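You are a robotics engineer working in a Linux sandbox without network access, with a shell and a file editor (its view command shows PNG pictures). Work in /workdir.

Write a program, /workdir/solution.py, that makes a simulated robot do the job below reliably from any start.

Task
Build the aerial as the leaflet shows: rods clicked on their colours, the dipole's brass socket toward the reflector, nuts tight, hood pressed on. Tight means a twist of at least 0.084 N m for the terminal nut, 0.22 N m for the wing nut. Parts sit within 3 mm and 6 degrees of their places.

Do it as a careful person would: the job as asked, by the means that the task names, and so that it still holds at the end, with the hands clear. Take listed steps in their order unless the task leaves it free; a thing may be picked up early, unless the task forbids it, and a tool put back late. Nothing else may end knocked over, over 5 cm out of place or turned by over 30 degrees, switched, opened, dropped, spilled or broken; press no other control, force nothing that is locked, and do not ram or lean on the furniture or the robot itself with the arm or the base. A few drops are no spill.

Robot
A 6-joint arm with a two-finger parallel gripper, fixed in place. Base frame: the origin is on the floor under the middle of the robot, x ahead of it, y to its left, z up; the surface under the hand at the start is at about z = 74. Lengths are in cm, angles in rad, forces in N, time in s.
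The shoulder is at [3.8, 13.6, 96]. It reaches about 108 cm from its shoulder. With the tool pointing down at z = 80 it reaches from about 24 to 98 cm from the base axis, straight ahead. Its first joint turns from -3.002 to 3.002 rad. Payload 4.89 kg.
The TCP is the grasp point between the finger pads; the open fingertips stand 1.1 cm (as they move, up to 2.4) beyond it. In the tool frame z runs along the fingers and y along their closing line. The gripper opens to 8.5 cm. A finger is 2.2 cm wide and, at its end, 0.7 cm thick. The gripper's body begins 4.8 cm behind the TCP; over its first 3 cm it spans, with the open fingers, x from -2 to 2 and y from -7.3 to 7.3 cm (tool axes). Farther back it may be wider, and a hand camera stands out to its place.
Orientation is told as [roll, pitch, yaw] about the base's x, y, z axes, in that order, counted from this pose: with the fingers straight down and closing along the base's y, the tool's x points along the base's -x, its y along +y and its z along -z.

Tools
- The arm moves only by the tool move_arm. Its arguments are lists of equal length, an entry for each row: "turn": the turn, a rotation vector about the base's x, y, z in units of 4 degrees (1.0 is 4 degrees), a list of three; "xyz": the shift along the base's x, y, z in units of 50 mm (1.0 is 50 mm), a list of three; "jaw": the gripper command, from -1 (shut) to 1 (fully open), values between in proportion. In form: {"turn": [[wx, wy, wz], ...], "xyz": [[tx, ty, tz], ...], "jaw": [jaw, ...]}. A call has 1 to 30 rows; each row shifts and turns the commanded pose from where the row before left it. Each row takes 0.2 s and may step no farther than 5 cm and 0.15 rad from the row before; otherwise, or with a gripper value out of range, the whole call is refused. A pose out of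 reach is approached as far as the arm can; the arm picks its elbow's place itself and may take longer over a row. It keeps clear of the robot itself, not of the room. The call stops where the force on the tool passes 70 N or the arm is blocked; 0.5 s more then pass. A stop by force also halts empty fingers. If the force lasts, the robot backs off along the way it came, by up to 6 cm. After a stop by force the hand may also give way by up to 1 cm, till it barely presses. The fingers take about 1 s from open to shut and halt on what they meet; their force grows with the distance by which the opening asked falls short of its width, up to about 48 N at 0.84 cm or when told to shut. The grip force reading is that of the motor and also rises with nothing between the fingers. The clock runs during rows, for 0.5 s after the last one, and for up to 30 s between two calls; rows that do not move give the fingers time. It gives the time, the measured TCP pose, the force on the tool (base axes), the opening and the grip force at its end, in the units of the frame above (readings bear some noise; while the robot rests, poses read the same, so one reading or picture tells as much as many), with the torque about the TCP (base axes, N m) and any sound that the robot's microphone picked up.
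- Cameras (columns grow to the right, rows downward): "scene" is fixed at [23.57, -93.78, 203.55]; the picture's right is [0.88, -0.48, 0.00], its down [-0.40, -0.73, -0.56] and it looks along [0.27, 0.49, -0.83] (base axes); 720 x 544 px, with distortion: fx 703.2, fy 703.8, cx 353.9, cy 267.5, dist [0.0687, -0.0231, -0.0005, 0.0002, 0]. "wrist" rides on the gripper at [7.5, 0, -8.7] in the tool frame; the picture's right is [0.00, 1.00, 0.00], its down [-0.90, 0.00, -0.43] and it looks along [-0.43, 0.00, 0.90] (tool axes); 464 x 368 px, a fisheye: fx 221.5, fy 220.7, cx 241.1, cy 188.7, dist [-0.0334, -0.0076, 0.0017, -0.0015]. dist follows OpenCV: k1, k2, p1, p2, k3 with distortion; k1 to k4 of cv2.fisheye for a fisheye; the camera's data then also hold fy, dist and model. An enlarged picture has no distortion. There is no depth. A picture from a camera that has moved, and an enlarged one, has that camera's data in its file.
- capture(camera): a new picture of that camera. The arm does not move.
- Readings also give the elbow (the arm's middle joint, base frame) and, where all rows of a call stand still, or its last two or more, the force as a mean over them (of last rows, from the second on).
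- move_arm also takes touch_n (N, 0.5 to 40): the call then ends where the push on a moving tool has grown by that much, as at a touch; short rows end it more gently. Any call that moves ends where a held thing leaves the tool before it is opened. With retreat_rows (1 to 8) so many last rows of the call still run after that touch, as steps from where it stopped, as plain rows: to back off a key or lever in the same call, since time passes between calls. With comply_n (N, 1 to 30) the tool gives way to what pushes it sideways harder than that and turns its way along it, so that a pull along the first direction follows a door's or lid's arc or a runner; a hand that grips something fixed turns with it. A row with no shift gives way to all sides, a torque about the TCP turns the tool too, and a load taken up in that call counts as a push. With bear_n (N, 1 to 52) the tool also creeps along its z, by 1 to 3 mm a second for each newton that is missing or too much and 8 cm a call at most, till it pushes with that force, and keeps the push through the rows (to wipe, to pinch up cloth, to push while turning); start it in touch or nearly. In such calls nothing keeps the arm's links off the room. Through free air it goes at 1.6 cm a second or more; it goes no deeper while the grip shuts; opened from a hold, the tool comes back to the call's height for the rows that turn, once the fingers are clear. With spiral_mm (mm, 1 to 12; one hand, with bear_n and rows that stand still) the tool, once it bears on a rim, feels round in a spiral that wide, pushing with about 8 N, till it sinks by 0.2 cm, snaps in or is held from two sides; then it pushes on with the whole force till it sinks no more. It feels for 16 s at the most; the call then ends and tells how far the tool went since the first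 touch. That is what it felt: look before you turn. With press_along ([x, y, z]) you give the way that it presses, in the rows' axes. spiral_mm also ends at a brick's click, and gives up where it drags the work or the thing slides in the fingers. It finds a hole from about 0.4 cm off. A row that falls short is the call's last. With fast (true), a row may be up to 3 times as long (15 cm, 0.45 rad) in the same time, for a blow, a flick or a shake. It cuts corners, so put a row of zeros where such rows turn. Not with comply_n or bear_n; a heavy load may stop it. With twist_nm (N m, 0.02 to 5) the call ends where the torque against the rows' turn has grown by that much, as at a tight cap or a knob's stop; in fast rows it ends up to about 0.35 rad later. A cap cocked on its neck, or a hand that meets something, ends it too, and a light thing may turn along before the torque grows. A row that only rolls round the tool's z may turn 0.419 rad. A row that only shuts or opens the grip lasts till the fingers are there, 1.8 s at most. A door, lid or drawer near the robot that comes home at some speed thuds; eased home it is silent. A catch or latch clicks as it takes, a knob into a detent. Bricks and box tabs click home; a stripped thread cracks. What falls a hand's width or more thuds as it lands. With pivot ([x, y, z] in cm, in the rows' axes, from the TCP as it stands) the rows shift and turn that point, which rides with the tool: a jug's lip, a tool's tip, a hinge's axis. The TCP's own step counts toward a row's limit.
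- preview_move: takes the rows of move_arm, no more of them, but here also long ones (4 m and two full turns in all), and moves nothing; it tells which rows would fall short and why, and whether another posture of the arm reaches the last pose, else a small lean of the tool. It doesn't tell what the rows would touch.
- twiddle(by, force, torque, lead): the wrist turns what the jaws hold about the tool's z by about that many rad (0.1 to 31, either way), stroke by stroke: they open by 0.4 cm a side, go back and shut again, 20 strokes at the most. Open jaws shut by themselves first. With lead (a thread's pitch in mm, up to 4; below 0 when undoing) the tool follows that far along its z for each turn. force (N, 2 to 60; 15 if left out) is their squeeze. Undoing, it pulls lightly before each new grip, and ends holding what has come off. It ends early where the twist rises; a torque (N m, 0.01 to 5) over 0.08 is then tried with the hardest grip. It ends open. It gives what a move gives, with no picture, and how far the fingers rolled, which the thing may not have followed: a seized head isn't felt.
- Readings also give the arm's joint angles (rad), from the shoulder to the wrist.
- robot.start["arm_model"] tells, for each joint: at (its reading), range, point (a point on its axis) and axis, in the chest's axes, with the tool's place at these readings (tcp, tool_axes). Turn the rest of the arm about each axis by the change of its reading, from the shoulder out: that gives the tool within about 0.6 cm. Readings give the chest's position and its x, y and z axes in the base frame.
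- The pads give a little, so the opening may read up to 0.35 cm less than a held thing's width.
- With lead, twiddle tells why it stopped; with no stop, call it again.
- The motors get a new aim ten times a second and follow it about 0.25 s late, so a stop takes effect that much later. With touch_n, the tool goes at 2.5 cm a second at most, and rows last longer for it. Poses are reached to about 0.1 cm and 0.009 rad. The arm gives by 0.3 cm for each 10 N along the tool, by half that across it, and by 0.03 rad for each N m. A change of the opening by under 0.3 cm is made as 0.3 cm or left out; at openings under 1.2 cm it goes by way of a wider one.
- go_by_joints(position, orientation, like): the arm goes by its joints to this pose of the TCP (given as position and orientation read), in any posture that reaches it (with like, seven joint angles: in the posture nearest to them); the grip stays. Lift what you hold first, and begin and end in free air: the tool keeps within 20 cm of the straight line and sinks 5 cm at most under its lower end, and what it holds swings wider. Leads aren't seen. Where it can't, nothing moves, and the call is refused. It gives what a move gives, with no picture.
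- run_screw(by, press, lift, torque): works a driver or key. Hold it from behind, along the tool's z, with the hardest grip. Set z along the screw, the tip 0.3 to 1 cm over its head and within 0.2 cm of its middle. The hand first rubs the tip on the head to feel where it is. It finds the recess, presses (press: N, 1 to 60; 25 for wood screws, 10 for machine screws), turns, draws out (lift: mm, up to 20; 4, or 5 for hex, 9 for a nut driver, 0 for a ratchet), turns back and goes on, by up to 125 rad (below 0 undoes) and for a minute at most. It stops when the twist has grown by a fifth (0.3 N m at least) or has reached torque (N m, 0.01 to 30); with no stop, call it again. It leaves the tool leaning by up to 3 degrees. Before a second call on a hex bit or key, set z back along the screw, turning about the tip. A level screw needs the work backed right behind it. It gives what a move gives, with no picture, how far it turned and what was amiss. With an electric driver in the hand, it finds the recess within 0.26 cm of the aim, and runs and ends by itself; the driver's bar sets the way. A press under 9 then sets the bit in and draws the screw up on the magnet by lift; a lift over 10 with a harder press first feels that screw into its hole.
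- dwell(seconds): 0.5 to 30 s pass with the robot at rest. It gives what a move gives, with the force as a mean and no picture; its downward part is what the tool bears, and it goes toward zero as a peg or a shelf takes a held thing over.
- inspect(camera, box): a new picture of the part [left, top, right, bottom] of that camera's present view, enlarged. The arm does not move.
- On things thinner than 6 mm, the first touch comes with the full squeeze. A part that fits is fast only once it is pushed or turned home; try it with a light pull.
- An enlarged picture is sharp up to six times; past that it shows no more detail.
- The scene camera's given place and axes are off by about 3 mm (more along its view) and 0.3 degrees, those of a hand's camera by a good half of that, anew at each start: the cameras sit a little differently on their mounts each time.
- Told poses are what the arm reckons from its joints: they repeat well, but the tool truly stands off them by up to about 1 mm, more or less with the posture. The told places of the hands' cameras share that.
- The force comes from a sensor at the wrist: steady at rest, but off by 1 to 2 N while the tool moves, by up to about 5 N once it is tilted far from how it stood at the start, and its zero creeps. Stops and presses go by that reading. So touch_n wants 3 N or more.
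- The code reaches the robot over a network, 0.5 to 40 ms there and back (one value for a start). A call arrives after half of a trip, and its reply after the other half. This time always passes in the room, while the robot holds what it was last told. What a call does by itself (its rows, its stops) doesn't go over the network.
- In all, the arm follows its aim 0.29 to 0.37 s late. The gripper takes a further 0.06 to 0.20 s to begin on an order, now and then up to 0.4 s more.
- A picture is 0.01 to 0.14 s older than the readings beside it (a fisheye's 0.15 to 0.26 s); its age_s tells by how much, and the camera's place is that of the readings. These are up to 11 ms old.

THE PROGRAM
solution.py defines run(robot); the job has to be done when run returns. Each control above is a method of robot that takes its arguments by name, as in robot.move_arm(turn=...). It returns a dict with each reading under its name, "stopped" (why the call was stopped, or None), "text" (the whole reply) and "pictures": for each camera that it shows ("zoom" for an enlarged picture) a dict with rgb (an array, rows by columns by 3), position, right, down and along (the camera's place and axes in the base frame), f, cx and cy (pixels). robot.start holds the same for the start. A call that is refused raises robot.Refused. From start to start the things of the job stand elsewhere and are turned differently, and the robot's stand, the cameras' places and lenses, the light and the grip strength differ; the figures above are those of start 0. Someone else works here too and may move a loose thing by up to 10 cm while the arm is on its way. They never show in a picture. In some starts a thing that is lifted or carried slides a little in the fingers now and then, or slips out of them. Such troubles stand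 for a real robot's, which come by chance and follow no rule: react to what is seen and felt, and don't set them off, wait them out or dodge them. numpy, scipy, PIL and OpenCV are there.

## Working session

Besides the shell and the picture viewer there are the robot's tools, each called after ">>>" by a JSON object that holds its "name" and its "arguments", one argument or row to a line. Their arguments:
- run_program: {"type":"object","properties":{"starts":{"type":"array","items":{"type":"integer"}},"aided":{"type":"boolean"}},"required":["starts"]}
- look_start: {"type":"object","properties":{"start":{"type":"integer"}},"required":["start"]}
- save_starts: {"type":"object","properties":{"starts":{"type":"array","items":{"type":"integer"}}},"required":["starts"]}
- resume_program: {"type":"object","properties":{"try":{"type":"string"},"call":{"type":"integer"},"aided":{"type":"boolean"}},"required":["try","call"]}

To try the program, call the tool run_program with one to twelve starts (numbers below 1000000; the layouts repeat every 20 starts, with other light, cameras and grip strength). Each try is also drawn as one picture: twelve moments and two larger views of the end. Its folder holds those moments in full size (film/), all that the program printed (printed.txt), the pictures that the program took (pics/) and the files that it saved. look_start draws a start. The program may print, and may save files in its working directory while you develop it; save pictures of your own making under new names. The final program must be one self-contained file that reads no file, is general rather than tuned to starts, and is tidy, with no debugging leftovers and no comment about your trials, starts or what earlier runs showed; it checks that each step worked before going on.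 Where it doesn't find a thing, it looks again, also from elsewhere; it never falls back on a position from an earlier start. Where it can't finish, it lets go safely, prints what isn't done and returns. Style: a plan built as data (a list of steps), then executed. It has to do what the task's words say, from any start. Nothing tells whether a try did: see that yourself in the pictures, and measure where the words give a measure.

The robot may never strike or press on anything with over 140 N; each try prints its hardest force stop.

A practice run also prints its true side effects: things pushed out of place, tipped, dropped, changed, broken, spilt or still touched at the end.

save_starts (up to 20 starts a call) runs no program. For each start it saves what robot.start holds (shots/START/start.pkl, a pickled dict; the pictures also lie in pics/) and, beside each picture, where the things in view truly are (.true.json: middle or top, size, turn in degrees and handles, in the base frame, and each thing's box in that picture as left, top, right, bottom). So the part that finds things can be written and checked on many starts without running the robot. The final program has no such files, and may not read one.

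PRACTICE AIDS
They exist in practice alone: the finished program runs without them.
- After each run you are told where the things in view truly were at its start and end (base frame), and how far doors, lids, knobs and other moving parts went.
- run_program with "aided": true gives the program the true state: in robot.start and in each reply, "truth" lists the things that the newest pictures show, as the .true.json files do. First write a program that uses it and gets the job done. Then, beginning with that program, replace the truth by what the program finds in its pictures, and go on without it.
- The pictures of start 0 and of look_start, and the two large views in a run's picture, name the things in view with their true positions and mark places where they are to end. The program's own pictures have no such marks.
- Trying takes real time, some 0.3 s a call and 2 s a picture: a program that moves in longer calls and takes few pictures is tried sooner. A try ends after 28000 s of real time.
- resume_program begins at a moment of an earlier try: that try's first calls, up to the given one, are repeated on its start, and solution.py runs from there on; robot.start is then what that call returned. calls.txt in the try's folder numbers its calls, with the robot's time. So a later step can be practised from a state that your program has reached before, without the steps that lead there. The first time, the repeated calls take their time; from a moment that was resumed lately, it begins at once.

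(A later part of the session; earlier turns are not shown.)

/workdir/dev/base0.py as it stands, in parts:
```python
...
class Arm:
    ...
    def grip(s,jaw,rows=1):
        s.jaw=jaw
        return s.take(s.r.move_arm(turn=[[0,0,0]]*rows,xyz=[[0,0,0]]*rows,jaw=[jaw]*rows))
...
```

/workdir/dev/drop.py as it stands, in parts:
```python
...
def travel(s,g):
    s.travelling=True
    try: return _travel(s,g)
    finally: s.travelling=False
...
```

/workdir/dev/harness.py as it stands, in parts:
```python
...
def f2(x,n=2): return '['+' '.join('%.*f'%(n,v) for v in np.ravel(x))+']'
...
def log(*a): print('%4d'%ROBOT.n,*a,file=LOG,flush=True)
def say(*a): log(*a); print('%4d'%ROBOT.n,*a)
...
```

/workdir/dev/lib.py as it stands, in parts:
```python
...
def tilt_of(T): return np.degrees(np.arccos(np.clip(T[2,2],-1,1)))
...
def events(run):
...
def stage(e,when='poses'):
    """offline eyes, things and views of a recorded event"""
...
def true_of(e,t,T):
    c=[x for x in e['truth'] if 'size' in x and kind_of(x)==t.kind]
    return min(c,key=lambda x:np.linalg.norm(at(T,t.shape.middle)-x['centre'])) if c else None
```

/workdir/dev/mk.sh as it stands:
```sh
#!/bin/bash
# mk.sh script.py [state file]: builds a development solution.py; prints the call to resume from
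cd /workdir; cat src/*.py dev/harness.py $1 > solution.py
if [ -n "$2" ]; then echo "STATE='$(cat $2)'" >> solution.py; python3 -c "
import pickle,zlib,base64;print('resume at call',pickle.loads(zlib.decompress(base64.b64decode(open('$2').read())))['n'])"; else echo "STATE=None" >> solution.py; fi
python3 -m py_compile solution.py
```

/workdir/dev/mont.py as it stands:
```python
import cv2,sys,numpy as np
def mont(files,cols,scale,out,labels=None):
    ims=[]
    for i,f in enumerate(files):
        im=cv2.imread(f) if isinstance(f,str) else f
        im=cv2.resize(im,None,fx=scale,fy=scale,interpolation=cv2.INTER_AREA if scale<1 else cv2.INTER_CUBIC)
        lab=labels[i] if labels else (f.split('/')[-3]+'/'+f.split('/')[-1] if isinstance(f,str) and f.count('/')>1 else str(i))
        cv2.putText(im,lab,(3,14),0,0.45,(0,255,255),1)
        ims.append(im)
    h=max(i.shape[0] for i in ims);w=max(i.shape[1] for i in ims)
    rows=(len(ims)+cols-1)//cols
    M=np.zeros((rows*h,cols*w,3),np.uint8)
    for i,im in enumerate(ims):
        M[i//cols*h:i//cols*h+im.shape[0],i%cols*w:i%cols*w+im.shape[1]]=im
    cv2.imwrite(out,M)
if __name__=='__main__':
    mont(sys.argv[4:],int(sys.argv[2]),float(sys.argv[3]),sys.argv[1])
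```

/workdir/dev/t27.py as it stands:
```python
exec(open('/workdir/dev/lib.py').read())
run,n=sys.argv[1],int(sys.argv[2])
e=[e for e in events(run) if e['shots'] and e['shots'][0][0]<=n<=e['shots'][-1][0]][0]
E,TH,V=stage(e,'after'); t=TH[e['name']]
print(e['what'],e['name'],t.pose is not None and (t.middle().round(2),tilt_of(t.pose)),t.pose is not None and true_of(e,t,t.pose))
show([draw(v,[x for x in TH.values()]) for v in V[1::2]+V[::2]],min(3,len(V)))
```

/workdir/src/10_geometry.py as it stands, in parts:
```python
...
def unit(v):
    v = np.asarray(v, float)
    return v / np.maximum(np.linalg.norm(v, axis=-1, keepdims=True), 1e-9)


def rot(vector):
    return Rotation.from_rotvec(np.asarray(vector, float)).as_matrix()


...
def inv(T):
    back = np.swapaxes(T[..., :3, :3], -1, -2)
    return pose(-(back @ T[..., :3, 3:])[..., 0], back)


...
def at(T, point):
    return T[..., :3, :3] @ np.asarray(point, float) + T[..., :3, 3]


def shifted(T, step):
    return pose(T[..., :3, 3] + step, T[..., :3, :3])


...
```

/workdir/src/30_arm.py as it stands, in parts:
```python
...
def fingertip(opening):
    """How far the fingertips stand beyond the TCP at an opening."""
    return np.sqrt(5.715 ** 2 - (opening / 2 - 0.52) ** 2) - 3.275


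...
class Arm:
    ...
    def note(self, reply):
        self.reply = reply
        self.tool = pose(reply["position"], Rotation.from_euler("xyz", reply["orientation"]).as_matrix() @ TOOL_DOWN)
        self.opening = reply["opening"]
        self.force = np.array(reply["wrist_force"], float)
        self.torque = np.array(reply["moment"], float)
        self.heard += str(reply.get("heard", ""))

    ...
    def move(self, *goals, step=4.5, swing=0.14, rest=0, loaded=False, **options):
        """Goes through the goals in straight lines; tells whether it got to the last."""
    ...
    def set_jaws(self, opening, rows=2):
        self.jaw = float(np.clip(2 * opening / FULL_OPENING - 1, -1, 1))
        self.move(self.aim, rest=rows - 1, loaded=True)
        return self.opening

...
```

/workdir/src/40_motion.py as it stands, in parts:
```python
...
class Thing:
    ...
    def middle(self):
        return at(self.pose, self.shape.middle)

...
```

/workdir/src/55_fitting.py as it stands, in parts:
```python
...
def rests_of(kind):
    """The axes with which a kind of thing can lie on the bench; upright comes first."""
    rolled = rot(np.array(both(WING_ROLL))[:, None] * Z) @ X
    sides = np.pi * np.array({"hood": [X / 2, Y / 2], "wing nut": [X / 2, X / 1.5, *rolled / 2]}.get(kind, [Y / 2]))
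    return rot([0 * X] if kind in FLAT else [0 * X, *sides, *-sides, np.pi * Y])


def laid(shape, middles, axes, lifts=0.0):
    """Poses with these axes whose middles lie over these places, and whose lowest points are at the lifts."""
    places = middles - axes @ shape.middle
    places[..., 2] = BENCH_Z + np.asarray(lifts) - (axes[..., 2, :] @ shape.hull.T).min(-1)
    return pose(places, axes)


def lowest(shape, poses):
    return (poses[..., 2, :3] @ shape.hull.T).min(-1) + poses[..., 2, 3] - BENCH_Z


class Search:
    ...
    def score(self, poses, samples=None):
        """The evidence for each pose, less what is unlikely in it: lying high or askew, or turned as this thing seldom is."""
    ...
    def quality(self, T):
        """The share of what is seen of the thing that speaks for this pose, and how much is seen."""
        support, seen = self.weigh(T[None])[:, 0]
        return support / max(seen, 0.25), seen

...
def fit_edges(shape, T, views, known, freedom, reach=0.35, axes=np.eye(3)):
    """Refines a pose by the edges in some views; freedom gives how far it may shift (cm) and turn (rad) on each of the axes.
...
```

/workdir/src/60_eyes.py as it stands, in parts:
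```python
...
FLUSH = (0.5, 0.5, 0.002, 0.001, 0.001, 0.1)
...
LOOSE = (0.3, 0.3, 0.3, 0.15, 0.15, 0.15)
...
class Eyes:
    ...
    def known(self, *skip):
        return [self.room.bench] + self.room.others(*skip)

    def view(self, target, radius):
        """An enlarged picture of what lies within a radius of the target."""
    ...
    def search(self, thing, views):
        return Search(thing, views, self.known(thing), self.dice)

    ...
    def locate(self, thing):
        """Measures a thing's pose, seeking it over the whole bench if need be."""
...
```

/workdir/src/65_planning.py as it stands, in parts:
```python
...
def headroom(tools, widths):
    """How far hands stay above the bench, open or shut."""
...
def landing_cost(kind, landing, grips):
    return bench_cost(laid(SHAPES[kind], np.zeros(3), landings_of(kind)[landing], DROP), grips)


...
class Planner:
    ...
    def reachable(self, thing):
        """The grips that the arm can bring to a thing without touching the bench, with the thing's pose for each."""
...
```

View /workdir/tmp/m2.png

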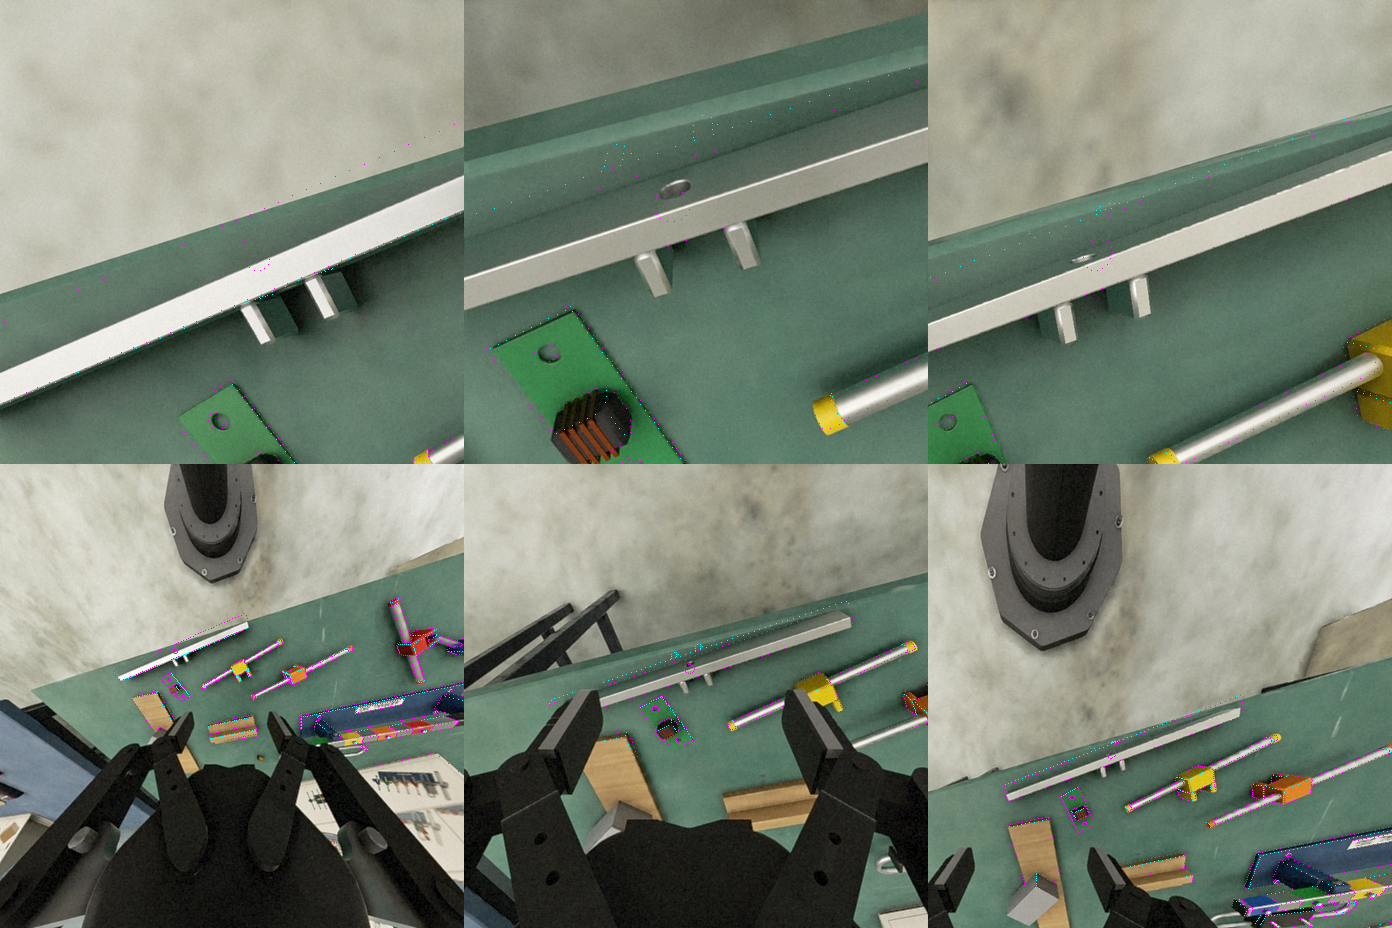

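View /workdir/tmp/m1.png

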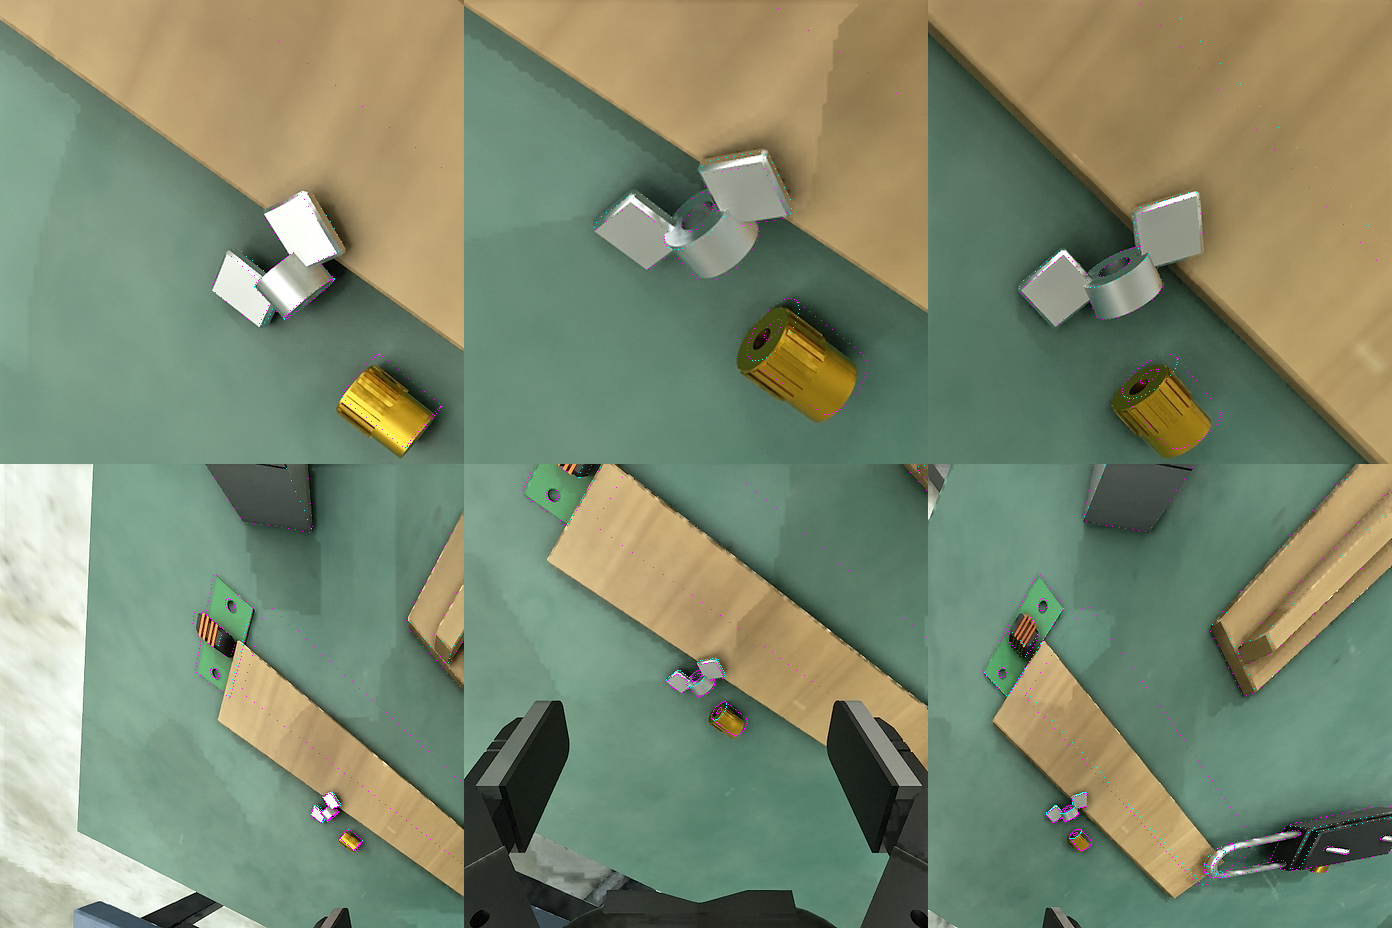

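```bash
cd /workdir; cat src/50_pictures.py; timeout 100 python3 dev/t27.py runs/050_start103 297
```

```text
# ---------------------------------------------------------------- pictures

# Each material: how much its colour scatters, then its colours from deep shade to full light.
PALETTE = {
    "bench": (0.1, (18, 34, 27), (40, 67, 57), (54, 87, 75), (69, 104, 91), (108, 146, 130)),
    "red": (0.3, (20, 3, 2), (58, 7, 6), (140, 29, 23), (163, 42, 38), (183, 80, 75)),
    "orange": (0.35, (31, 9, 2), (73, 30, 5), (164, 84, 22), (191, 99, 33), (198, 125, 67)),
    "yellow": (0.4, (26, 20, 1), (70, 60, 3), (160, 146, 16), (190, 173, 34), (203, 189, 80)),
    "green": (0.25, (2, 15, 3), (6, 48, 11), (25, 103, 37), (44, 126, 56), (76, 148, 85)),
    "blue": (0.28, (1, 3, 10), (4, 16, 46), (23, 58, 124), (40, 77, 150), (72, 104, 166)),
    "navy": (0.16, (2, 6, 12), (9, 20, 33), (23, 41, 61), (36, 56, 81), (56, 75, 98)),
    "black": (0.1, (2, 3, 3), (5, 7, 6), (16, 18, 18), (44, 48, 46), (105, 113, 107)),
    "brass": (0.42, (9, 8, 0), (31, 32, 3), (95, 71, 7), (200, 173, 47), (255, 225, 69)),
    "wood": (0.16, (26, 21, 9), (69, 56, 31), (125, 105, 66), (155, 133, 87), (190, 160, 107)),
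    "grey": (0.16, (17, 23, 21), (35, 42, 40), (101, 110, 109), (132, 141, 140), (178, 186, 184)),
    "metal": (0.26, (15, 24, 23), (60, 73, 71), (122, 134, 129), (214, 225, 218), (238, 251, 246)),
    "paper": (0.16, (16, 25, 28), (66, 70, 62), (146, 155, 141), (175, 181, 164), (203, 208, 192)),
    "circuit": (0.22, (6, 29, 12), (18, 68, 34), (30, 92, 49), (52, 114, 70), (67, 135, 86)),
    "core": (0.5, (2, 3, 1), (6, 7, 4), (42, 22, 15), (123, 63, 32), (195, 113, 58)),
}
MATERIALS = list(PALETTE)
VIVID = ["brass", "circuit", *ROD_LENGTHS]  # these can be told from the floor and the walls, too
SHADE_RANKS = (0.0, 0.12, 0.5, 0.88, 1.0)
BENCH_GREEN = np.array([55, 88, 76])
LEVELS = 56


def colour_bins(rgb):
    """The cell of each colour in a cube that is finer toward black."""
    cells = np.minimum(np.sqrt(np.maximum(rgb, 0) / 290) * LEVELS, LEVELS - 1).astype(np.int32)
    return (cells[..., 0] * LEVELS + cells[..., 1]) * LEVELS + cells[..., 2]


def colour_density(scatter, *shades, n=100000):
    """How likely a material is to show each cell of the colour cube."""
    dice = np.random.default_rng(0)
    light = dice.random(n)
    roots = np.array([np.interp(light, SHADE_RANKS, channel) for channel in np.sqrt(shades).T]).T
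    blur = scatter * np.exp(0.4 * dice.normal(size=(n, 1))) * (dice.normal(size=(n, 3)) + 1.5 * dice.normal(size=(n, 1)))
    counts = np.bincount(colour_bins(np.maximum(roots + blur, 0) ** 2), minlength=LEVELS ** 3)
    return gaussian_filter(counts.reshape((LEVELS,) * 3) / n, 0.5).ravel()


@functools.cache
def densities():
    return np.array([colour_density(*PALETTE[name]) for name in MATERIALS], np.float32)


@functools.cache
def stray_density():
    """How likely a colour is for something that has not been accounted for."""
    return 0.25 * densities().mean(0) + 0.05 / LEVELS ** 3


@functools.cache
def hand_shape(opening):
    """The part of the hand that the wrist camera sees, in the tool's frame."""
    tip, y = fingertip(opening), opening / 2
    spans = [(1.2, y - 0.06, y + 0.85, tip - 3.9, tip + 0.1), (0.9, y + 0.6, y + 1.45, tip - 3.9, tip - 0.5),
             (1.6, y - 0.2, y + 3.3, tip - 6, tip - 3.7), (2.1, 0, 7.5, -10, -4.0)]
    return Shape([box("black", both(x), (s * y0, s * y1), (z0, z1)) for x, y0, y1, z0, z1 in spans for s in both(1)], spacing=9)


def camera_of(picture):
    return pose(picture["position"], np.c_[picture["right"], picture["down"], picture["along"]])


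class View:
    """An enlarged picture of the wrist camera. Colours are weighed at half its size, edges are sought in full."""

    def __init__(self, picture, tool, opening):
        self.picture, self.tool, self.opening = picture, tool, opening
        self.rgb, self.f, self.centre = picture["rgb"], picture["f"], np.array([picture["cx"], picture["cy"]])
        self.told = inv(tool) @ camera_of(picture)
        self.small = cv2.resize(self.rgb, None, fx=0.5, fy=0.5, interpolation=cv2.INTER_AREA)
        self.adjust(pose(), np.ones(3))

    def adjust(self, correction, gains):
        """Applies the correction of the camera's mount and the white balance."""
        self.camera = self.tool @ correction @ self.told
        glare = self.small.min(-1, keepdims=True) > 230
        self.eye, self.bins = self.camera[:3, 3], colour_bins(np.where(glare, PALETTE["metal"][-1], self.small * gains))
        self.smooth = cv2.GaussianBlur(np.sqrt(self.rgb * gains / 255 + 0.02).astype(np.float32), (0, 0), 0.9)
        self.layers = {}

    def project(self, points):
        """Pixels and depths of points."""
        local = carry(inv(self.camera), points)
        return local[..., :2] / np.maximum(local[..., 2:], 1.0) * self.f + self.centre, local[..., 2]

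    def cells(self, pixels):
        """Flat places of pixels in the half-size picture, and whether they are in it."""
        rows, columns = self.bins.shape
        u, v = np.floor((pixels[..., 0] + 0.5) / 2).astype(int), np.floor((pixels[..., 1] + 0.5) / 2).astype(int)
        inside = (u >= 0) & (u < columns) & (v >= 0) & (v < rows)
        return np.where(inside, v * columns + u, 0), inside

    def grid(self):
        v, u = 2.0 * np.indices(self.bins.shape) + 0.5
        return np.stack([(u - self.centre[0]) / self.f, (v - self.centre[1]) / self.f, np.ones_like(u)], -1)

    def floor(self, height=0.0):
        """Where each half-size pixel meets a level at this height above the bench."""
        rays = self.grid @ self.camera[:3, :3].T
        return self.eye + rays * (BENCH_Z + height - self.eye[2]) / np.minimum(rays[..., 2:], -0.05)

    def layer(self, shape, T):
        """Windows of the half-size picture with the depth at which each solid of a shape is seen, and its material."""
        key = id(shape), T.tobytes()
        if key not in self.layers:
            local, windows = inv(T) @ self.camera, []
            for i, corners in enumerate(shape.corners):
                pixels, depth = self.project(carry(T, corners))
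                low, high = np.clip([pixels.min(0) / 2, pixels.max(0) / 2 + 2], 0, self.bins.shape[::-1]).astype(int)
                if (high > low).all() and depth.max() > 1:
                    window = np.s_[low[1]:high[1], low[0]:high[0]]
                    rays = self.grid[window]
                    enter, leave = shape.spans(local[:3, 3], rays.reshape(-1, 3) @ local[:3, :3].T, slice(i, i + 1))
                    seen = np.where((leave > enter) & (enter > 0), enter, np.inf).reshape(rays.shape[:2])
                    windows.append((window, seen, MATERIALS.index(shape.solids[i].colour)))
            self.layers[key] = windows
        return self.layers[key]

    def expect(self, things):
        """Depth and material that the hand and the known things lead one to expect at each half-size pixel."""
        depth, material = np.full(self.bins.shape, np.inf, np.float32), np.zeros(self.bins.shape, int)
        for shape, T in [(hand_shape(round(self.opening, 1)), self.tool)] + [(t.shape, t.pose) for t in things]:
            for window, seen, index in self.layer(shape, T):
                material[window][seen < depth[window]] = index
                depth[window] = np.minimum(depth[window], seen)
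        return depth, material


class Evidence:
    """How much each pixel of a view speaks for each material of a shape (-1 to 1), given the known things."""

    def __init__(self, view, shape, known):
        self.view, self.shape = view, shape
        depth, material = view.expect(known)
        self.depth = cv2.erode(depth, np.ones((3, 3))).ravel()
        kernel = np.ones((5, 5))
        near = [cv2.erode(material.astype(np.uint8), kernel), cv2.dilate(material.astype(np.uint8), kernel), material]
        expected = np.max([densities()[m, view.bins] for m in near], 0) + stray_density()[view.bins]
        self.colours = sorted({s.colour for s in shape.solids}, key=[s.colour for s in shape.solids].index)
        likely = np.array([densities()[MATERIALS.index(c), view.bins] for c in self.colours])
        telling = np.isfinite(depth) | np.isin(self.colours, VIVID)[:, None, None]
        self.maps = ((likely - expected) / (likely + expected) * telling).reshape(len(self.colours), -1)
        self.colour_of = np.array([self.colours.index(s.colour) for s in shape.solids])[shape.skin_solid]
        self.shiny = np.array([s.colour == "metal" for s in shape.solids])[shape.skin_solid]

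    def weigh(self, poses, some=slice(None)):
        """For each pose, the area that speaks for it less that against it, and the whole area seen."""
        shape, view = self.shape, self.view
        result = np.zeros((2, len(poses)))
        pixels, depth = view.project(at(poses, shape.middle))
        reach = 1.4 * shape.radius * view.f / np.maximum(depth, 1)[:, None]
        near = ((pixels > -reach) & (pixels < len(view.rgb) + reach)).all(-1)
        if near.any():
            poses = poses[near]
            areas = shape.shown[:, some][np.argmax((at(inv(poses), view.eye) - shape.middle) @ DIRECTIONS.T, -1)]
            local = carry((inv(view.camera) @ poses).astype(np.float32), shape.skin[some, :3].astype(np.float32))
            cells, inside = view.cells(local[..., :2] / np.maximum(local[..., 2:], 1) * view.f + view.centre.astype(np.float32))
            areas = areas * (inside & (local[..., 2] < self.depth[cells] + 0.3))
            if self.shiny.any():
                upward = poses[:, 2, :3] @ shape.skin[some, 3:6].T
                areas = areas * np.where(self.shiny[some], np.clip(2.5 * upward - 0.2, 0, 1), 1)
            result[:, near] = (areas * self.maps[self.colour_of[some], cells]).sum(-1), areas.sum(-1)
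        return result

    def spots(self):
        """Rows of the camera's place, a place on the bench that shows the main material, and the area that it stands for."""
        strong = cv2.blur(self.maps[0].reshape(self.view.bins.shape), (3, 3)) > 0.3
        places, eye = self.view.floor(1.5)[strong], self.view.eye
        return np.c_[eye + 0 * places, places, np.square(places - eye).sum(-1) * (2 / self.view.f) ** 2]
study reflector (array([ 84.38, -16.18,  75.02]), np.float64(0.8749795603086946)) {'name': 'reflector bar', 'centre': [84.7, -17.2, 74.9], 'size': [1.8, 24.0, 2.0], 'yaw': -75.0, 'tilt': 90, 'foot_top_z': [74.0, 75.8]}
```

View /workdir/tmp/m1.png

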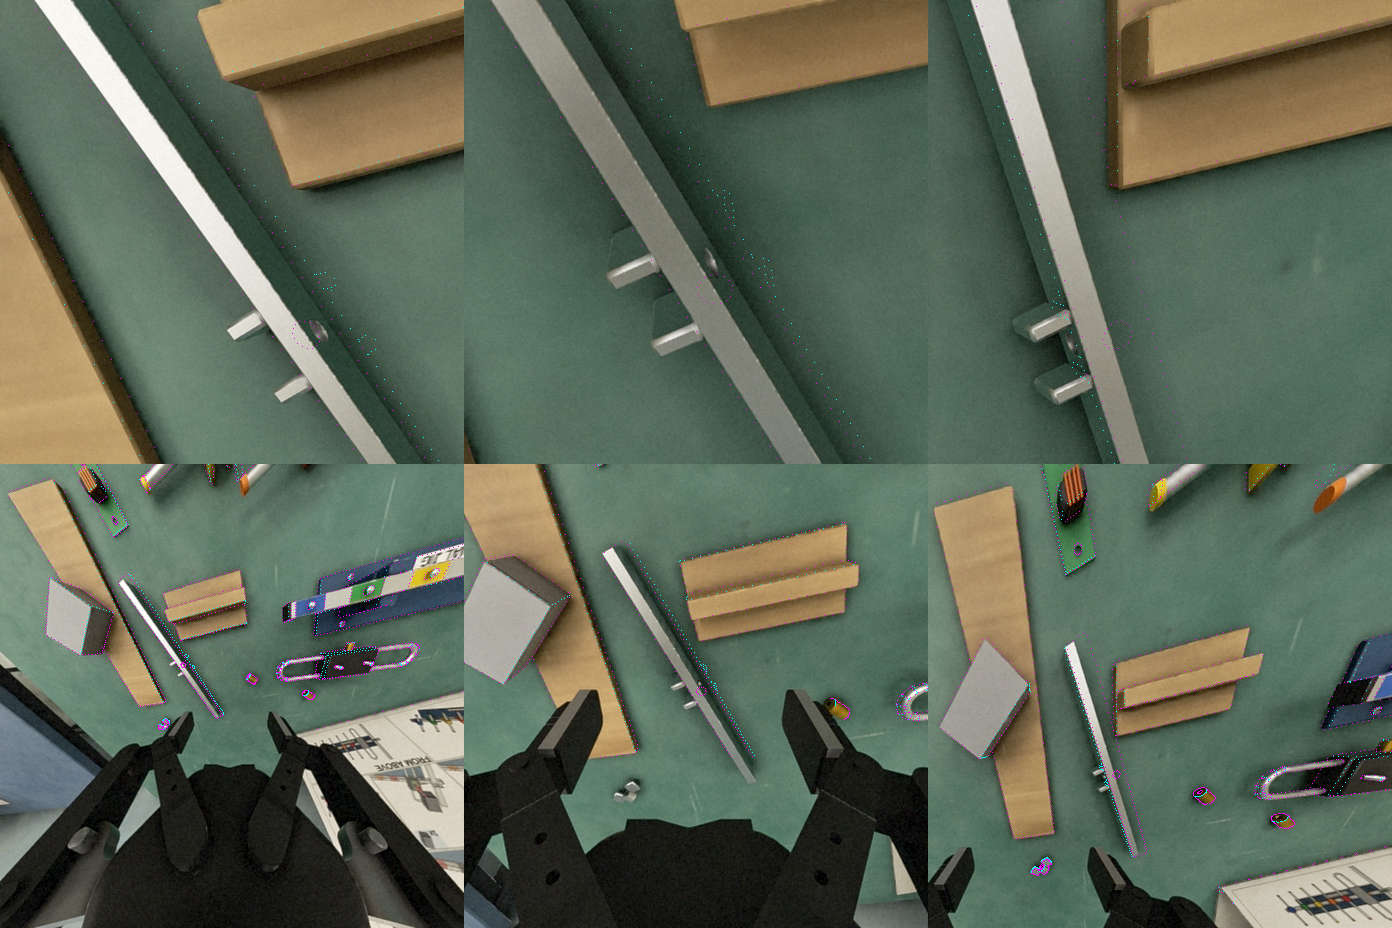

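```bash
cd /workdir; cat > dev/t56.py <<'EOF'
# rival rests of the reflector in recorded studies
exec(open('/workdir/dev/lib.py').read())
np.set_printoptions(precision=2,suppress=True,floatmode='fixed',sign=' ')
for run in sys.argv[1:]:
    EV=[e for e in events(run) if e['what']=='study' and e['name']=='reflector' and len(e['files'])==6 and None not in e['files'] and e['after']['reflector'] is not None]
    for e in EV[:int(os.environ.get('N',9))]:
        E,TH,V=stage(e,'after'); t=TH['reflector']; tr=true_of(e,t,t.pose); views=V[1::2]+V[::2]; S=E.search(t,views); T0=t.pose
        yaw=np.arctan2(-T0[0,1],T0[1,1]); out=[]
        for rest in rests_of('reflector'):
            P=laid(t.shape,t.middle()+np.linspace(-1.6,1.6,33)[:,None]*(rot(yaw*Z)@X),np.tile(rot(yaw*Z)@rest,(33,1,1)))
            T=P[S.score(P).argmax()]; T,sh=fit_edges(t.shape,T,views,E.known(t),FLUSH)
            out.append('%3d: sc %.2f q %.2f e %.2f'%(tilt_of(T),S.score(T[None])[0],S.quality(T)[0],sh))
        print(run[-3:],e['n'],'true',tr and tr['tilt'],'got %d'%tilt_of(T0),' | '.join(out),flush=True)
EOF
timeout 550 python3 dev/t56.py runs/050_start103 runs/050_start101 runs/050_start104; N=5 timeout 300 python3 dev/t56.py runs/045_start96
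```

```text
103 140 true 0 got 0   0: sc 2.56 q 0.81 e 0.77 |  89: sc 1.11 q 0.90 e 0.30 |  89: sc 0.93 q 0.80 e 0.30 | 179: sc 2.28 q 0.84 e 0.28
103 177 true 90 got 0   0: sc 0.68 q 0.26 e 0.45 |  89: sc 1.05 q 0.88 e 0.71 |  89: sc 0.89 q 0.79 e 0.64 | 179: sc 0.75 q 0.40 e 0.28
103 193 true 90 got 0   0: sc 0.92 q 0.33 e 0.46 |  89: sc 0.85 q 0.78 e 0.71 |  89: sc 0.75 q 0.72 e 0.67 | 179: sc 0.61 q 0.36 e 0.28
103 209 true 90 got 7   0: sc 0.72 q 0.27 e 0.42 |  89: sc 0.42 q 0.49 e 0.66 |  89: sc 0.53 q 0.56 e 0.74 | 179: sc 0.52 q 0.33 e 0.31
103 225 true 90 got 7   0: sc 0.23 q 0.13 e 0.39 |  90: sc 0.01 q 0.25 e 0.66 |  90: sc 0.12 q 0.31 e 0.72 | 179: sc -0.03 q 0.15 e 0.33
103 261 true 180 got 179   0: sc 2.09 q 0.68 e 0.37 |  90: sc 0.75 q 0.69 e 0.20 |  90: sc 1.01 q 0.85 e 0.27 | 179: sc 2.48 q 0.89 e 0.75
103 283 true 90 got 6   0: sc 0.08 q 0.08 e 0.33 |  89: sc 0.87 q 0.74 e 0.69 |  89: sc 0.89 q 0.75 e 0.70 | 179: sc 0.75 q 0.37 e 0.28
103 292 true 90 got 0   0: sc 0.16 q 0.10 e 0.36 |  90: sc 1.13 q 0.91 e 0.78 |  89: sc 0.94 q 0.79 e 0.74 | 179: sc 0.64 q 0.36 e 0.30
103 308 true 90 got 1   0: sc 0.14 q 0.10 e 0.35 |  90: sc 0.93 q 0.79 e 0.77 |  89: sc 0.93 q 0.77 e 0.75 | 179: sc 0.56 q 0.33 e 0.29
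101 100 true 0 got 0   0: sc 2.66 q 0.87 e 0.81 |  89: sc 0.98 q 0.88 e 0.32 |  89: sc 1.00 q 0.88 e 0.30 | 179: sc 2.03 q 0.82 e 0.35
101 121 true 0 got 0   0: sc 2.74 q 0.86 e 0.81 |  89: sc 1.02 q 0.86 e 0.34 |  89: sc 1.02 q 0.86 e 0.34 | 179: sc 1.75 q 0.68 e 0.41
101 158 true 0 got 0   0: sc 2.72 q 0.86 e 0.73 |  89: sc 1.04 q 0.86 e 0.37 |  89: sc 1.03 q 0.86 e 0.30 | 179: sc 1.72 q 0.67 e 0.22
104 143 true 0 got 0   0: sc 3.24 q 0.91 e 0.71 |  90: sc 1.15 q 0.90 e 0.34 |  89: sc 1.20 q 0.92 e 0.29 | 179: sc 2.41 q 0.80 e 0.34
104 181 true 0 got 0   0: sc 3.22 q 0.91 e 0.72 |  89: sc 1.15 q 0.90 e 0.30 |  89: sc 1.17 q 0.92 e 0.28 | 179: sc 2.28 q 0.79 e 0.32
t96 122 true None got 179   0: sc 1.82 q 0.58 e 0.27 |  90: sc 1.00 q 0.84 e 0.23 |  90: sc 0.83 q 0.74 e 0.18 | 179: sc 2.41 q 0.87 e 0.70
t96 144 true None got 179   0: sc 1.48 q 0.55 e 0.28 |  89: sc 0.68 q 0.70 e 0.19 |  90: sc 0.82 q 0.82 e 0.27 | 179: sc 2.11 q 0.86 e 0.67
t96 182 true None got 179   0: sc 1.47 q 0.54 e 0.29 |  89: sc 0.67 q 0.69 e 0.22 |  90: sc 0.83 q 0.82 e 0.29 | 179: sc 2.06 q 0.85 e 0.67
t96 204 true None got 179   0: sc 1.41 q 0.52 e 0.28 |  89: sc 0.69 q 0.71 e 0.22 |  90: sc 0.82 q 0.82 e 0.27 | 179: sc 2.07 q 0.85 e 0.68
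t96 226 true None got 89   0: sc -0.00 q 0.06 e 0.37 |  90: sc 0.79 q 0.75 e 0.61 |  89: sc 1.00 q 0.87 e 0.68 | 179: sc 0.24 q 0.26 e 0.29
```

```bash
cd /workdir; cat > /tmp/t.py <<'EOF'
exec(open('/workdir/dev/lib.py').read())
np.set_printoptions(precision=2,suppress=True,floatmode='fixed',sign=' ')
for run in sys.argv[1:]:
    EV=[e for e in events(run) if e['what']=='study' and e['name']=='reflector' and len(e['files'])==6 and None not in e['files'] and e['after']['reflector'] is not None]
    for e in EV:
        E,TH,V=stage(e,'poses'); t=TH['reflector']; tr=true_of(e,t,t.pose); views=V[1::2]+V[::2]; S=E.search(t,views); b=t.middle()
        T=S.run(lambda p: np.linalg.norm(p-b,axis=-1)<6.6,[t.pose],4000)
        F,sh=fit_edges(t.shape,T,views,E.known(t),LOOSE)
        print(e['n'],tr['tilt'],'search up',T[2,:3],'lift %.2f sc %.2f q %.2f seen %.2f'%(lowest(t.shape,T),S.score(T[None])[0],*S.quality(T)),'fit',F[2,:3],'%.2f'%sh)
EOF
timeout 500 python3 /tmp/t.py runs/050_start103
```

```text
140 0 search up [ 0.00  0.00  1.00] lift 0.00 sc 2.84 q 0.88 seen 3.44 fit [ 0.00 -0.00  1.00] 0.80
177 90 search up [ 0.00  0.00  1.00] lift 0.00 sc 1.33 q 0.45 seen 3.40 fit [ 0.13 -0.00  0.99] 0.50
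193 90 search up [-0.00 -0.00  1.00] lift 0.00 sc 1.45 q 0.48 seen 3.46 fit [-0.16 -0.00  0.99] 0.52
209 90 search up [-0.00 -0.01  1.00] lift 0.02 sc 1.05 q 0.37 seen 3.42 fit [ 0.14  0.00  0.99] 0.52
225 90 search up [-0.00 -0.00  1.00] lift 0.00 sc 0.43 q 0.19 seen 3.41 fit [ 0.12  0.00  0.99] 0.51
261 180 search up [ 0.00 -0.00 -1.00] lift 0.00 sc 2.55 q 0.91 seen 3.49 fit [-0.03 -0.00 -1.00] 0.77
283 90 search up [-0.00  0.00  1.00] lift 0.00 sc 1.48 q 0.48 seen 3.52 fit [ 0.12  0.01  0.99] 0.44
292 90 search up [-0.00 -0.00  1.00] lift 0.00 sc 1.24 q 0.42 seen 3.41 fit [ 0.01  0.01  1.00] 0.45
308 90 search up [ 0.00 -0.00  1.00] lift 0.00 sc 1.45 q 0.48 seen 3.42 fit [-0.05 -0.00  1.00] 0.48
322 90 search up [-0.00 -0.00  1.00] lift 0.00 sc 1.46 q 0.48 seen 3.45 fit [ 0.02  0.00  1.00] 0.47
```

```bash
cd /workdir; cat > dev/picks.py <<'EOF'
# outcomes of picks in logs: picks.py pattern runs...
import sys,re,glob,collections
pat=sys.argv[1]; C=collections.defaultdict(list)
for run in sys.argv[2:]:
    try: L=open(run+'/log.txt').read().split('\n')
    except: continue
    tilt=None
    for i,l in enumerate(L):
        m=re.search(r'study .* tilt (\d+) lift',l)
        if m: tilt=int(m.group(1))
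        m=re.search(r'pick (.*) w(\S+) lean (\d+)/(\d+).* tilt (\d+)',l)
        if m and re.search(pat,m.group(1)):
            nxt=[x for x in L[i+1:i+8] if 'gripped' in x or 'SETBACK' in x or 'DROPPING' in x]
            r='ok' if nxt and 'gripped' in nxt[0] else 'close' if nxt and 'did not close' in nxt[0] else 'met' if nxt and 'met something' in nxt[0] else 'slip0' if nxt and 'slipped' in nxt[0] else 'other'
            if r=='ok' and len(nxt)>1 and 'slipped' in nxt[1]: r='slip'
            k=m.group(1); k='rod' if 'rod' in k else 'nut' if k in('first nut','second nut') else k
            C[k,m.group(2),round(tilt/30)*30,round(int(m.group(3))/15)*15].append((r,run[-3:].strip('t')))
for k in sorted(C):
    c=collections.Counter(r for r,_ in C[k]); print(k,dict(c),sorted({n for r,n in C[k] if r!='ok'}))
EOF
python3 dev/picks.py . runs/04[1-5]_* runs/050_*
```

```text
('balun', '1.80', 0, 0) {'ok': 20} []
('balun', '1.80', 0, 15) {'ok': 2} []
('dipole', '4.20', 0, 0) {'ok': 18} []
('dipole', '4.20', 0, 15) {'ok': 1} []
('dipole', '4.20', 30, 15) {'ok': 1} []
('dipole', '4.20', 60, 45) {'ok': 2} []
('dipole', '7.40', 60, 0) {'ok': 1} []
('dipole', '7.40', 90, 45) {'ok': 1} []
('dipole', '7.40', 150, 15) {'ok': 1} []
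('hood', '4.20', 0, 0) {'ok': 23} []
('hood', '4.20', 0, 15) {'ok': 3, 'slip': 1} ['81']
('hood', '7.40', 0, 15) {'ok': 1} []
('hood', '7.40', 90, 45) {'ok': 1} []
('nut', '1.32', 0, 0) {'ok': 41} []
('nut', '1.32', 90, 0) {'ok': 8} []
('nut', '1.32', 90, 30) {'ok': 3} []
('nut', '1.32', 90, 45) {'ok': 42, 'other': 1} ['79']
('nut', '1.32', 90, 60) {'ok': 1} []
('nut', '1.32', 180, 45) {'ok': 1} []
('nut', '1.70', 90, 0) {'ok': 2} []
('nut', '1.70', 90, 45) {'ok': 1} []
('reflector', '0.80', 90, 0) {'ok': 15, 'slip': 1, 'slip0': 1} ['96']
('reflector', '1.80', 0, 0) {'ok': 24, 'other': 4, 'close': 5, 'slip0': 1, 'met': 1} ['103', '75', '82', '83', '87']
('reflector', '1.80', 0, 15) {'ok': 5} []
('reflector', '2.52', 90, 30) {'ok': 2, 'slip': 1} ['96']
('reflector', '2.52', 180, 0) {'ok': 4} []
('reflector', '2.52', 180, 30) {'ok': 2} []
('reflector', '2.52', 180, 45) {'slip': 1, 'ok': 3} ['96']
('rod', '0.60', 90, 0) {'ok': 2} []
('rod', '2.00', 0, 0) {'ok': 94, 'slip': 2, 'slip0': 1} ['102', '74']
('rod', '2.52', 60, 30) {'ok': 4} []
('rod', '2.52', 60, 45) {'ok': 1} []
('rod', '2.52', 90, 0) {'ok': 19, 'other': 1} ['74']
('rod', '2.52', 90, 15) {'ok': 4} []
('rod', '2.52', 90, 30) {'ok': 4} []
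('rod', '2.52', 90, 45) {'slip': 7, 'ok': 108, 'close': 1, 'other': 2} ['102', '104', '105', '71', '74', '78', '86', '87']
('rod', '2.52', 90, 60) {'ok': 4} []
('rod', '2.52', 180, 0) {'ok': 1} []
('rod', '2.52', 180, 30) {'ok': 2} []
('rod', '2.52', 180, 45) {'ok': 9} []
('rod', '3.00', 90, 0) {'ok': 6, 'other': 1} ['104']
('rod', '3.00', 90, 15) {'ok': 3} []
('rod', '3.00', 90, 30) {'ok': 1} []
('rod', '3.00', 120, 15) {'ok': 1} []
('wing nut', '1.38', 180, 0) {'ok': 1} []
('wing nut', '3.64', 90, 0) {'ok': 1, 'close': 1, 'met': 1} ['105', '107']
('wing nut', '3.64', 90, 30) {'met': 1, 'close': 3} ['107']
('wing nut', '3.64', 90, 45) {'close': 1, 'met': 2} ['105', '107']
('wing nut', '3.70', 0, 0) {'ok': 20, 'other': 1, 'slip': 1} ['105', '76']
('wing nut', '3.70', 90, 15) {'ok': 16, 'other': 1, 'slip': 1} ['74', '81']
('wing nut', '3.70', 90, 45) {'ok': 3} []
('wing nut', '3.70', 120, 0) {'ok': 3} []
('wing nut', '3.70', 120, 45) {'slip0': 1, 'ok': 4, 'close': 3} ['105', '81', '88']
('wing nut', '3.70', 180, 0) {'ok': 1} []
```

```bash
cd /workdir; cat > dev/s_wing.py <<'EOF'
def script(B):
    arm,P,t=B.arm,B.planner,B.things['wing nut']
    arm.note(ROBOT.start); arm.aim=arm.tool; arm.trust=0; arm.jaw=1.0; arm.load=None; ROBOT.n=233
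    t.pose=laid(t.shape,np.array([55.1,18.0,0]),rests_of('wing nut')[2])
    for want in (49,30,49,30,15,49,30,15):
        B.eyes.locate(t)
        tools,g=P.reachable(t); L=np.degrees(np.arccos(-tools[:,2,2].clip(-1,1)))
        c=g.cost+landing_cost('wing nut',1,g) if want>20 else g.cost
        c=np.minimum(c,g.cost+landing_cost('wing nut',2,g)) if want>20 else c
        c=np.where((np.abs(L-want)<3)&(g.width==3.7),c,np.inf)
        if not np.isfinite(c.min()): say('none',want); continue
        i=c.argmin(); grip=tools[i]; start=shifted(grip,-3.5*grip[:3,2])
        say('want',want,'tilt %d cost %.2f head %.2f'%(tilt_of(t.pose),c[i],headroom(grip[None],g.width[i:i+1])[0]),'tip in tool',f2(at(inv(g.tool[i]),(1.82,0,1.41))-fingertip(3.7)*Z))
        arm.set_jaws(4.7,1); arm.travel(start)
        arm.move(shifted(grip,unit((start-grip)[:3,3])),grip,step=.5,touch_n=5,rest=1)
        say('  at',f2((arm.tool-grip)[:3,3]),f2(arm.force,1)); B.eyes.view(t.middle(),3)
        op=arm.set_jaws(2.8,3); say('  op',op,f2(arm.force,1),f2((arm.tool-grip)[:3,3])); B.eyes.view(t.middle(),3)
        if op>3.3:
            arm.move(shifted(grip,2*Z),step=1.5,rest=1); say('  lifted op',arm.opening); arm.move(shifted(grip,.05*Z),step=1,rest=1)
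        arm.set_jaws(4.7,3); arm.move(start)
EOF
dev/mk.sh dev/s_wing.py runs/050_start105/state_02.txt
```

```text
resume at call 118
```

>>> {"name": "resume_program", "arguments": {
  "try": "050_start105",
  "call": 233,
  "aided": true
}}

```text
start 105: the program ran to its end; ended at 483 s after 141 calls; force stops 0; side effects: none; picture: runs/051_start105/film.png
truly, at the start (base frame, cm): reflector bar middle [69.0, 24.5, 75.6], turned -67.0 degrees; balun board middle [59.0, 6.6, 74.6], turned 42.0 degrees; wing nut middle [72.7, 0.1, 74.7], turned -92.0 degrees; folded dipole middle [81.5, -12.7, 76.3], turned 96.0 degrees; terminal nut middle [61.0, -9.5, 74.6], turned 165.0 degrees; terminal nut middle [55.6, -2.6, 74.6], turned -134.0 degrees; weather hood middle [77.2, -32.5, 75.4], turned 118.0 degrees; director rod middle [59.9, 35.7, 75.0], turned -113.0 degrees; director rod middle [53.3, 51.1, 75.0], turned -21.0 degrees; director rod middle [86.4, 19.8, 75.0], turned 173.0 degrees; director rod middle [78.9, 53.8, 75.0], turned -62.0 degrees; director rod middle [68.6, 67.8, 75.0], turned 88.0 degrees; narrow board middle [68.3, -21.8, 74.4], turned -90.0 degrees; short batten middle [74.8, -11.0, 75.2], turned -87.0 degrees
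truly, at the end (base frame, cm): reflector bar middle [71.3, 37.8, 79.8], turned -89.0 degrees; balun board middle [59.0, 6.6, 74.6], turned 42.0 degrees; wing nut middle [53.2, 18.5, 74.6], turned -4.0 degrees; folded dipole middle [81.5, -12.7, 76.3], turned 96.0 degrees; terminal nut middle [61.0, -9.5, 74.6], turned 165.0 degrees; terminal nut middle [55.6, -2.6, 74.6], turned -134.0 degrees; weather hood middle [77.2, -32.5, 75.4], turned 118.0 degrees; director rod middle [61.2, 35.6, 75.0], turned -90.0 degrees; director rod middle [53.3, 51.1, 75.0], turned -21.0 degrees; director rod middle [86.4, 19.8, 75.0], turned 173.0 degrees; director rod middle [78.9, 53.8, 75.0], turned -62.0 degrees; director rod middle [68.6, 67.8, 75.0], turned 88.0 degrees; long batten middle [60.7, 49.2, 75.2], turned -89.0 degrees; short batten middle [74.8, -11.0, 75.2], turned -87.0 degrees
 242 want 49 tilt 119 cost 2.12 head 0.01 tip in tool [-0.89 1.82 -0.18]
 245   at [0.03 0.07 -0.06] [0.4 -1.8 1.6]
 247   op 2.85 [0.1 -1.1 3.9] [0.07 0.07 0.03]
 260 want 30 tilt 119 cost 4.16 head 0.04 tip in tool [0.73 1.82 -0.07]
 263   at [0.05 -0.08 -0.09] [0.5 -0.7 1.6]
 265   op 2.85 [2.7 -1.5 5.2] [0.17 -0.02 0.15]
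 277 want 49 tilt 119 cost 2.13 head 0.01 tip in tool [-0.89 -1.82 -0.18]
 280   at [0.01 0.03 0.01] [1.1 -1.8 1.1]
 282   op 2.85 [1.1 -2.0 2.7] [0.03 0.04 0.05]
 294 want 30 tilt 119 cost 3.66 head 0.05 tip in tool [0.73 -1.82 -0.06]
 297   at [-0.02 -0.03 -0.08] [0.5 -0.9 1.4]
 299   op 2.85 [0.9 0.5 4.0] [0.01 0.03 0.08]
 311 want 15 tilt 119 cost 1.48 head 0.03 tip in tool [0.86 1.82 -0.20]
 314   at [0.03 -0.01 0.09] [-0.6 1.2 1.3]
 316   op 3.73 [-0.6 1.1 1.3] [0.02 0.00 0.11]
 318   lifted op 3.73
 330 want 49 tilt 119 cost 2.13 head 0.01 tip in tool [-0.89 1.82 -0.18]
 333   at [0.02 -0.02 0.06] [1.3 -1.3 1.5]
 335   op 2.85 [1.0 -2.4 1.4] [0.02 -0.02 0.06]
 347 want 30 tilt 120 cost 3.62 head 0.05 tip in tool [0.73 1.82 -0.07]
 350   at [0.03 -0.00 0.11] [1.7 -1.1 0.9]
 352   op 2.85 [1.7 0.6 3.8] [0.06 0.03 0.20]
 364 want 15 tilt 119 cost 1.52 head 0.03 tip in tool [0.86 1.82 -0.20]
 367   at [0.03 -0.03 -0.03] [-0.8 0.5 0.7]
 369   op 3.73 [-1.2 0.6 0.9] [0.04 -0.04 -0.01]
 371   lifted op 3.73
```

```bash
cd /workdir; cat dev/z.py; python3 dev/z.py runs/051_start105 4 1 246 248 281 283 264 266 315 317
```

```text
# z.py run cols scale calls... : montage of the zoom pictures of these calls (a-b ranges allowed)
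import sys,glob; sys.path.insert(0,'/workdir/dev'); from mont import mont
run=sys.argv[1] if sys.argv[1]!='-' else sorted(glob.glob('/workdir/runs/*'))[-1]
F=sorted(glob.glob(run+'/pics/*zoom.png'),key=lambda f:int(f.split('/')[-1].split('_')[0]))
D=dict(zip([int(l.split()[0]) for l in open(run+'/calls.txt') if l.split()[-1]=='inspect'][-len(F):],F)); sel=[]
for a in sys.argv[4:]:
    lo,hi=map(int,(a.split('-')*2)[:2]); sel+=[n for n in D if lo<=n<=hi]
mont([D[n] for n in sel],int(sys.argv[2]),float(sys.argv[3]),'/workdir/tmp/m1.png',[str(n) for n in sel])
```

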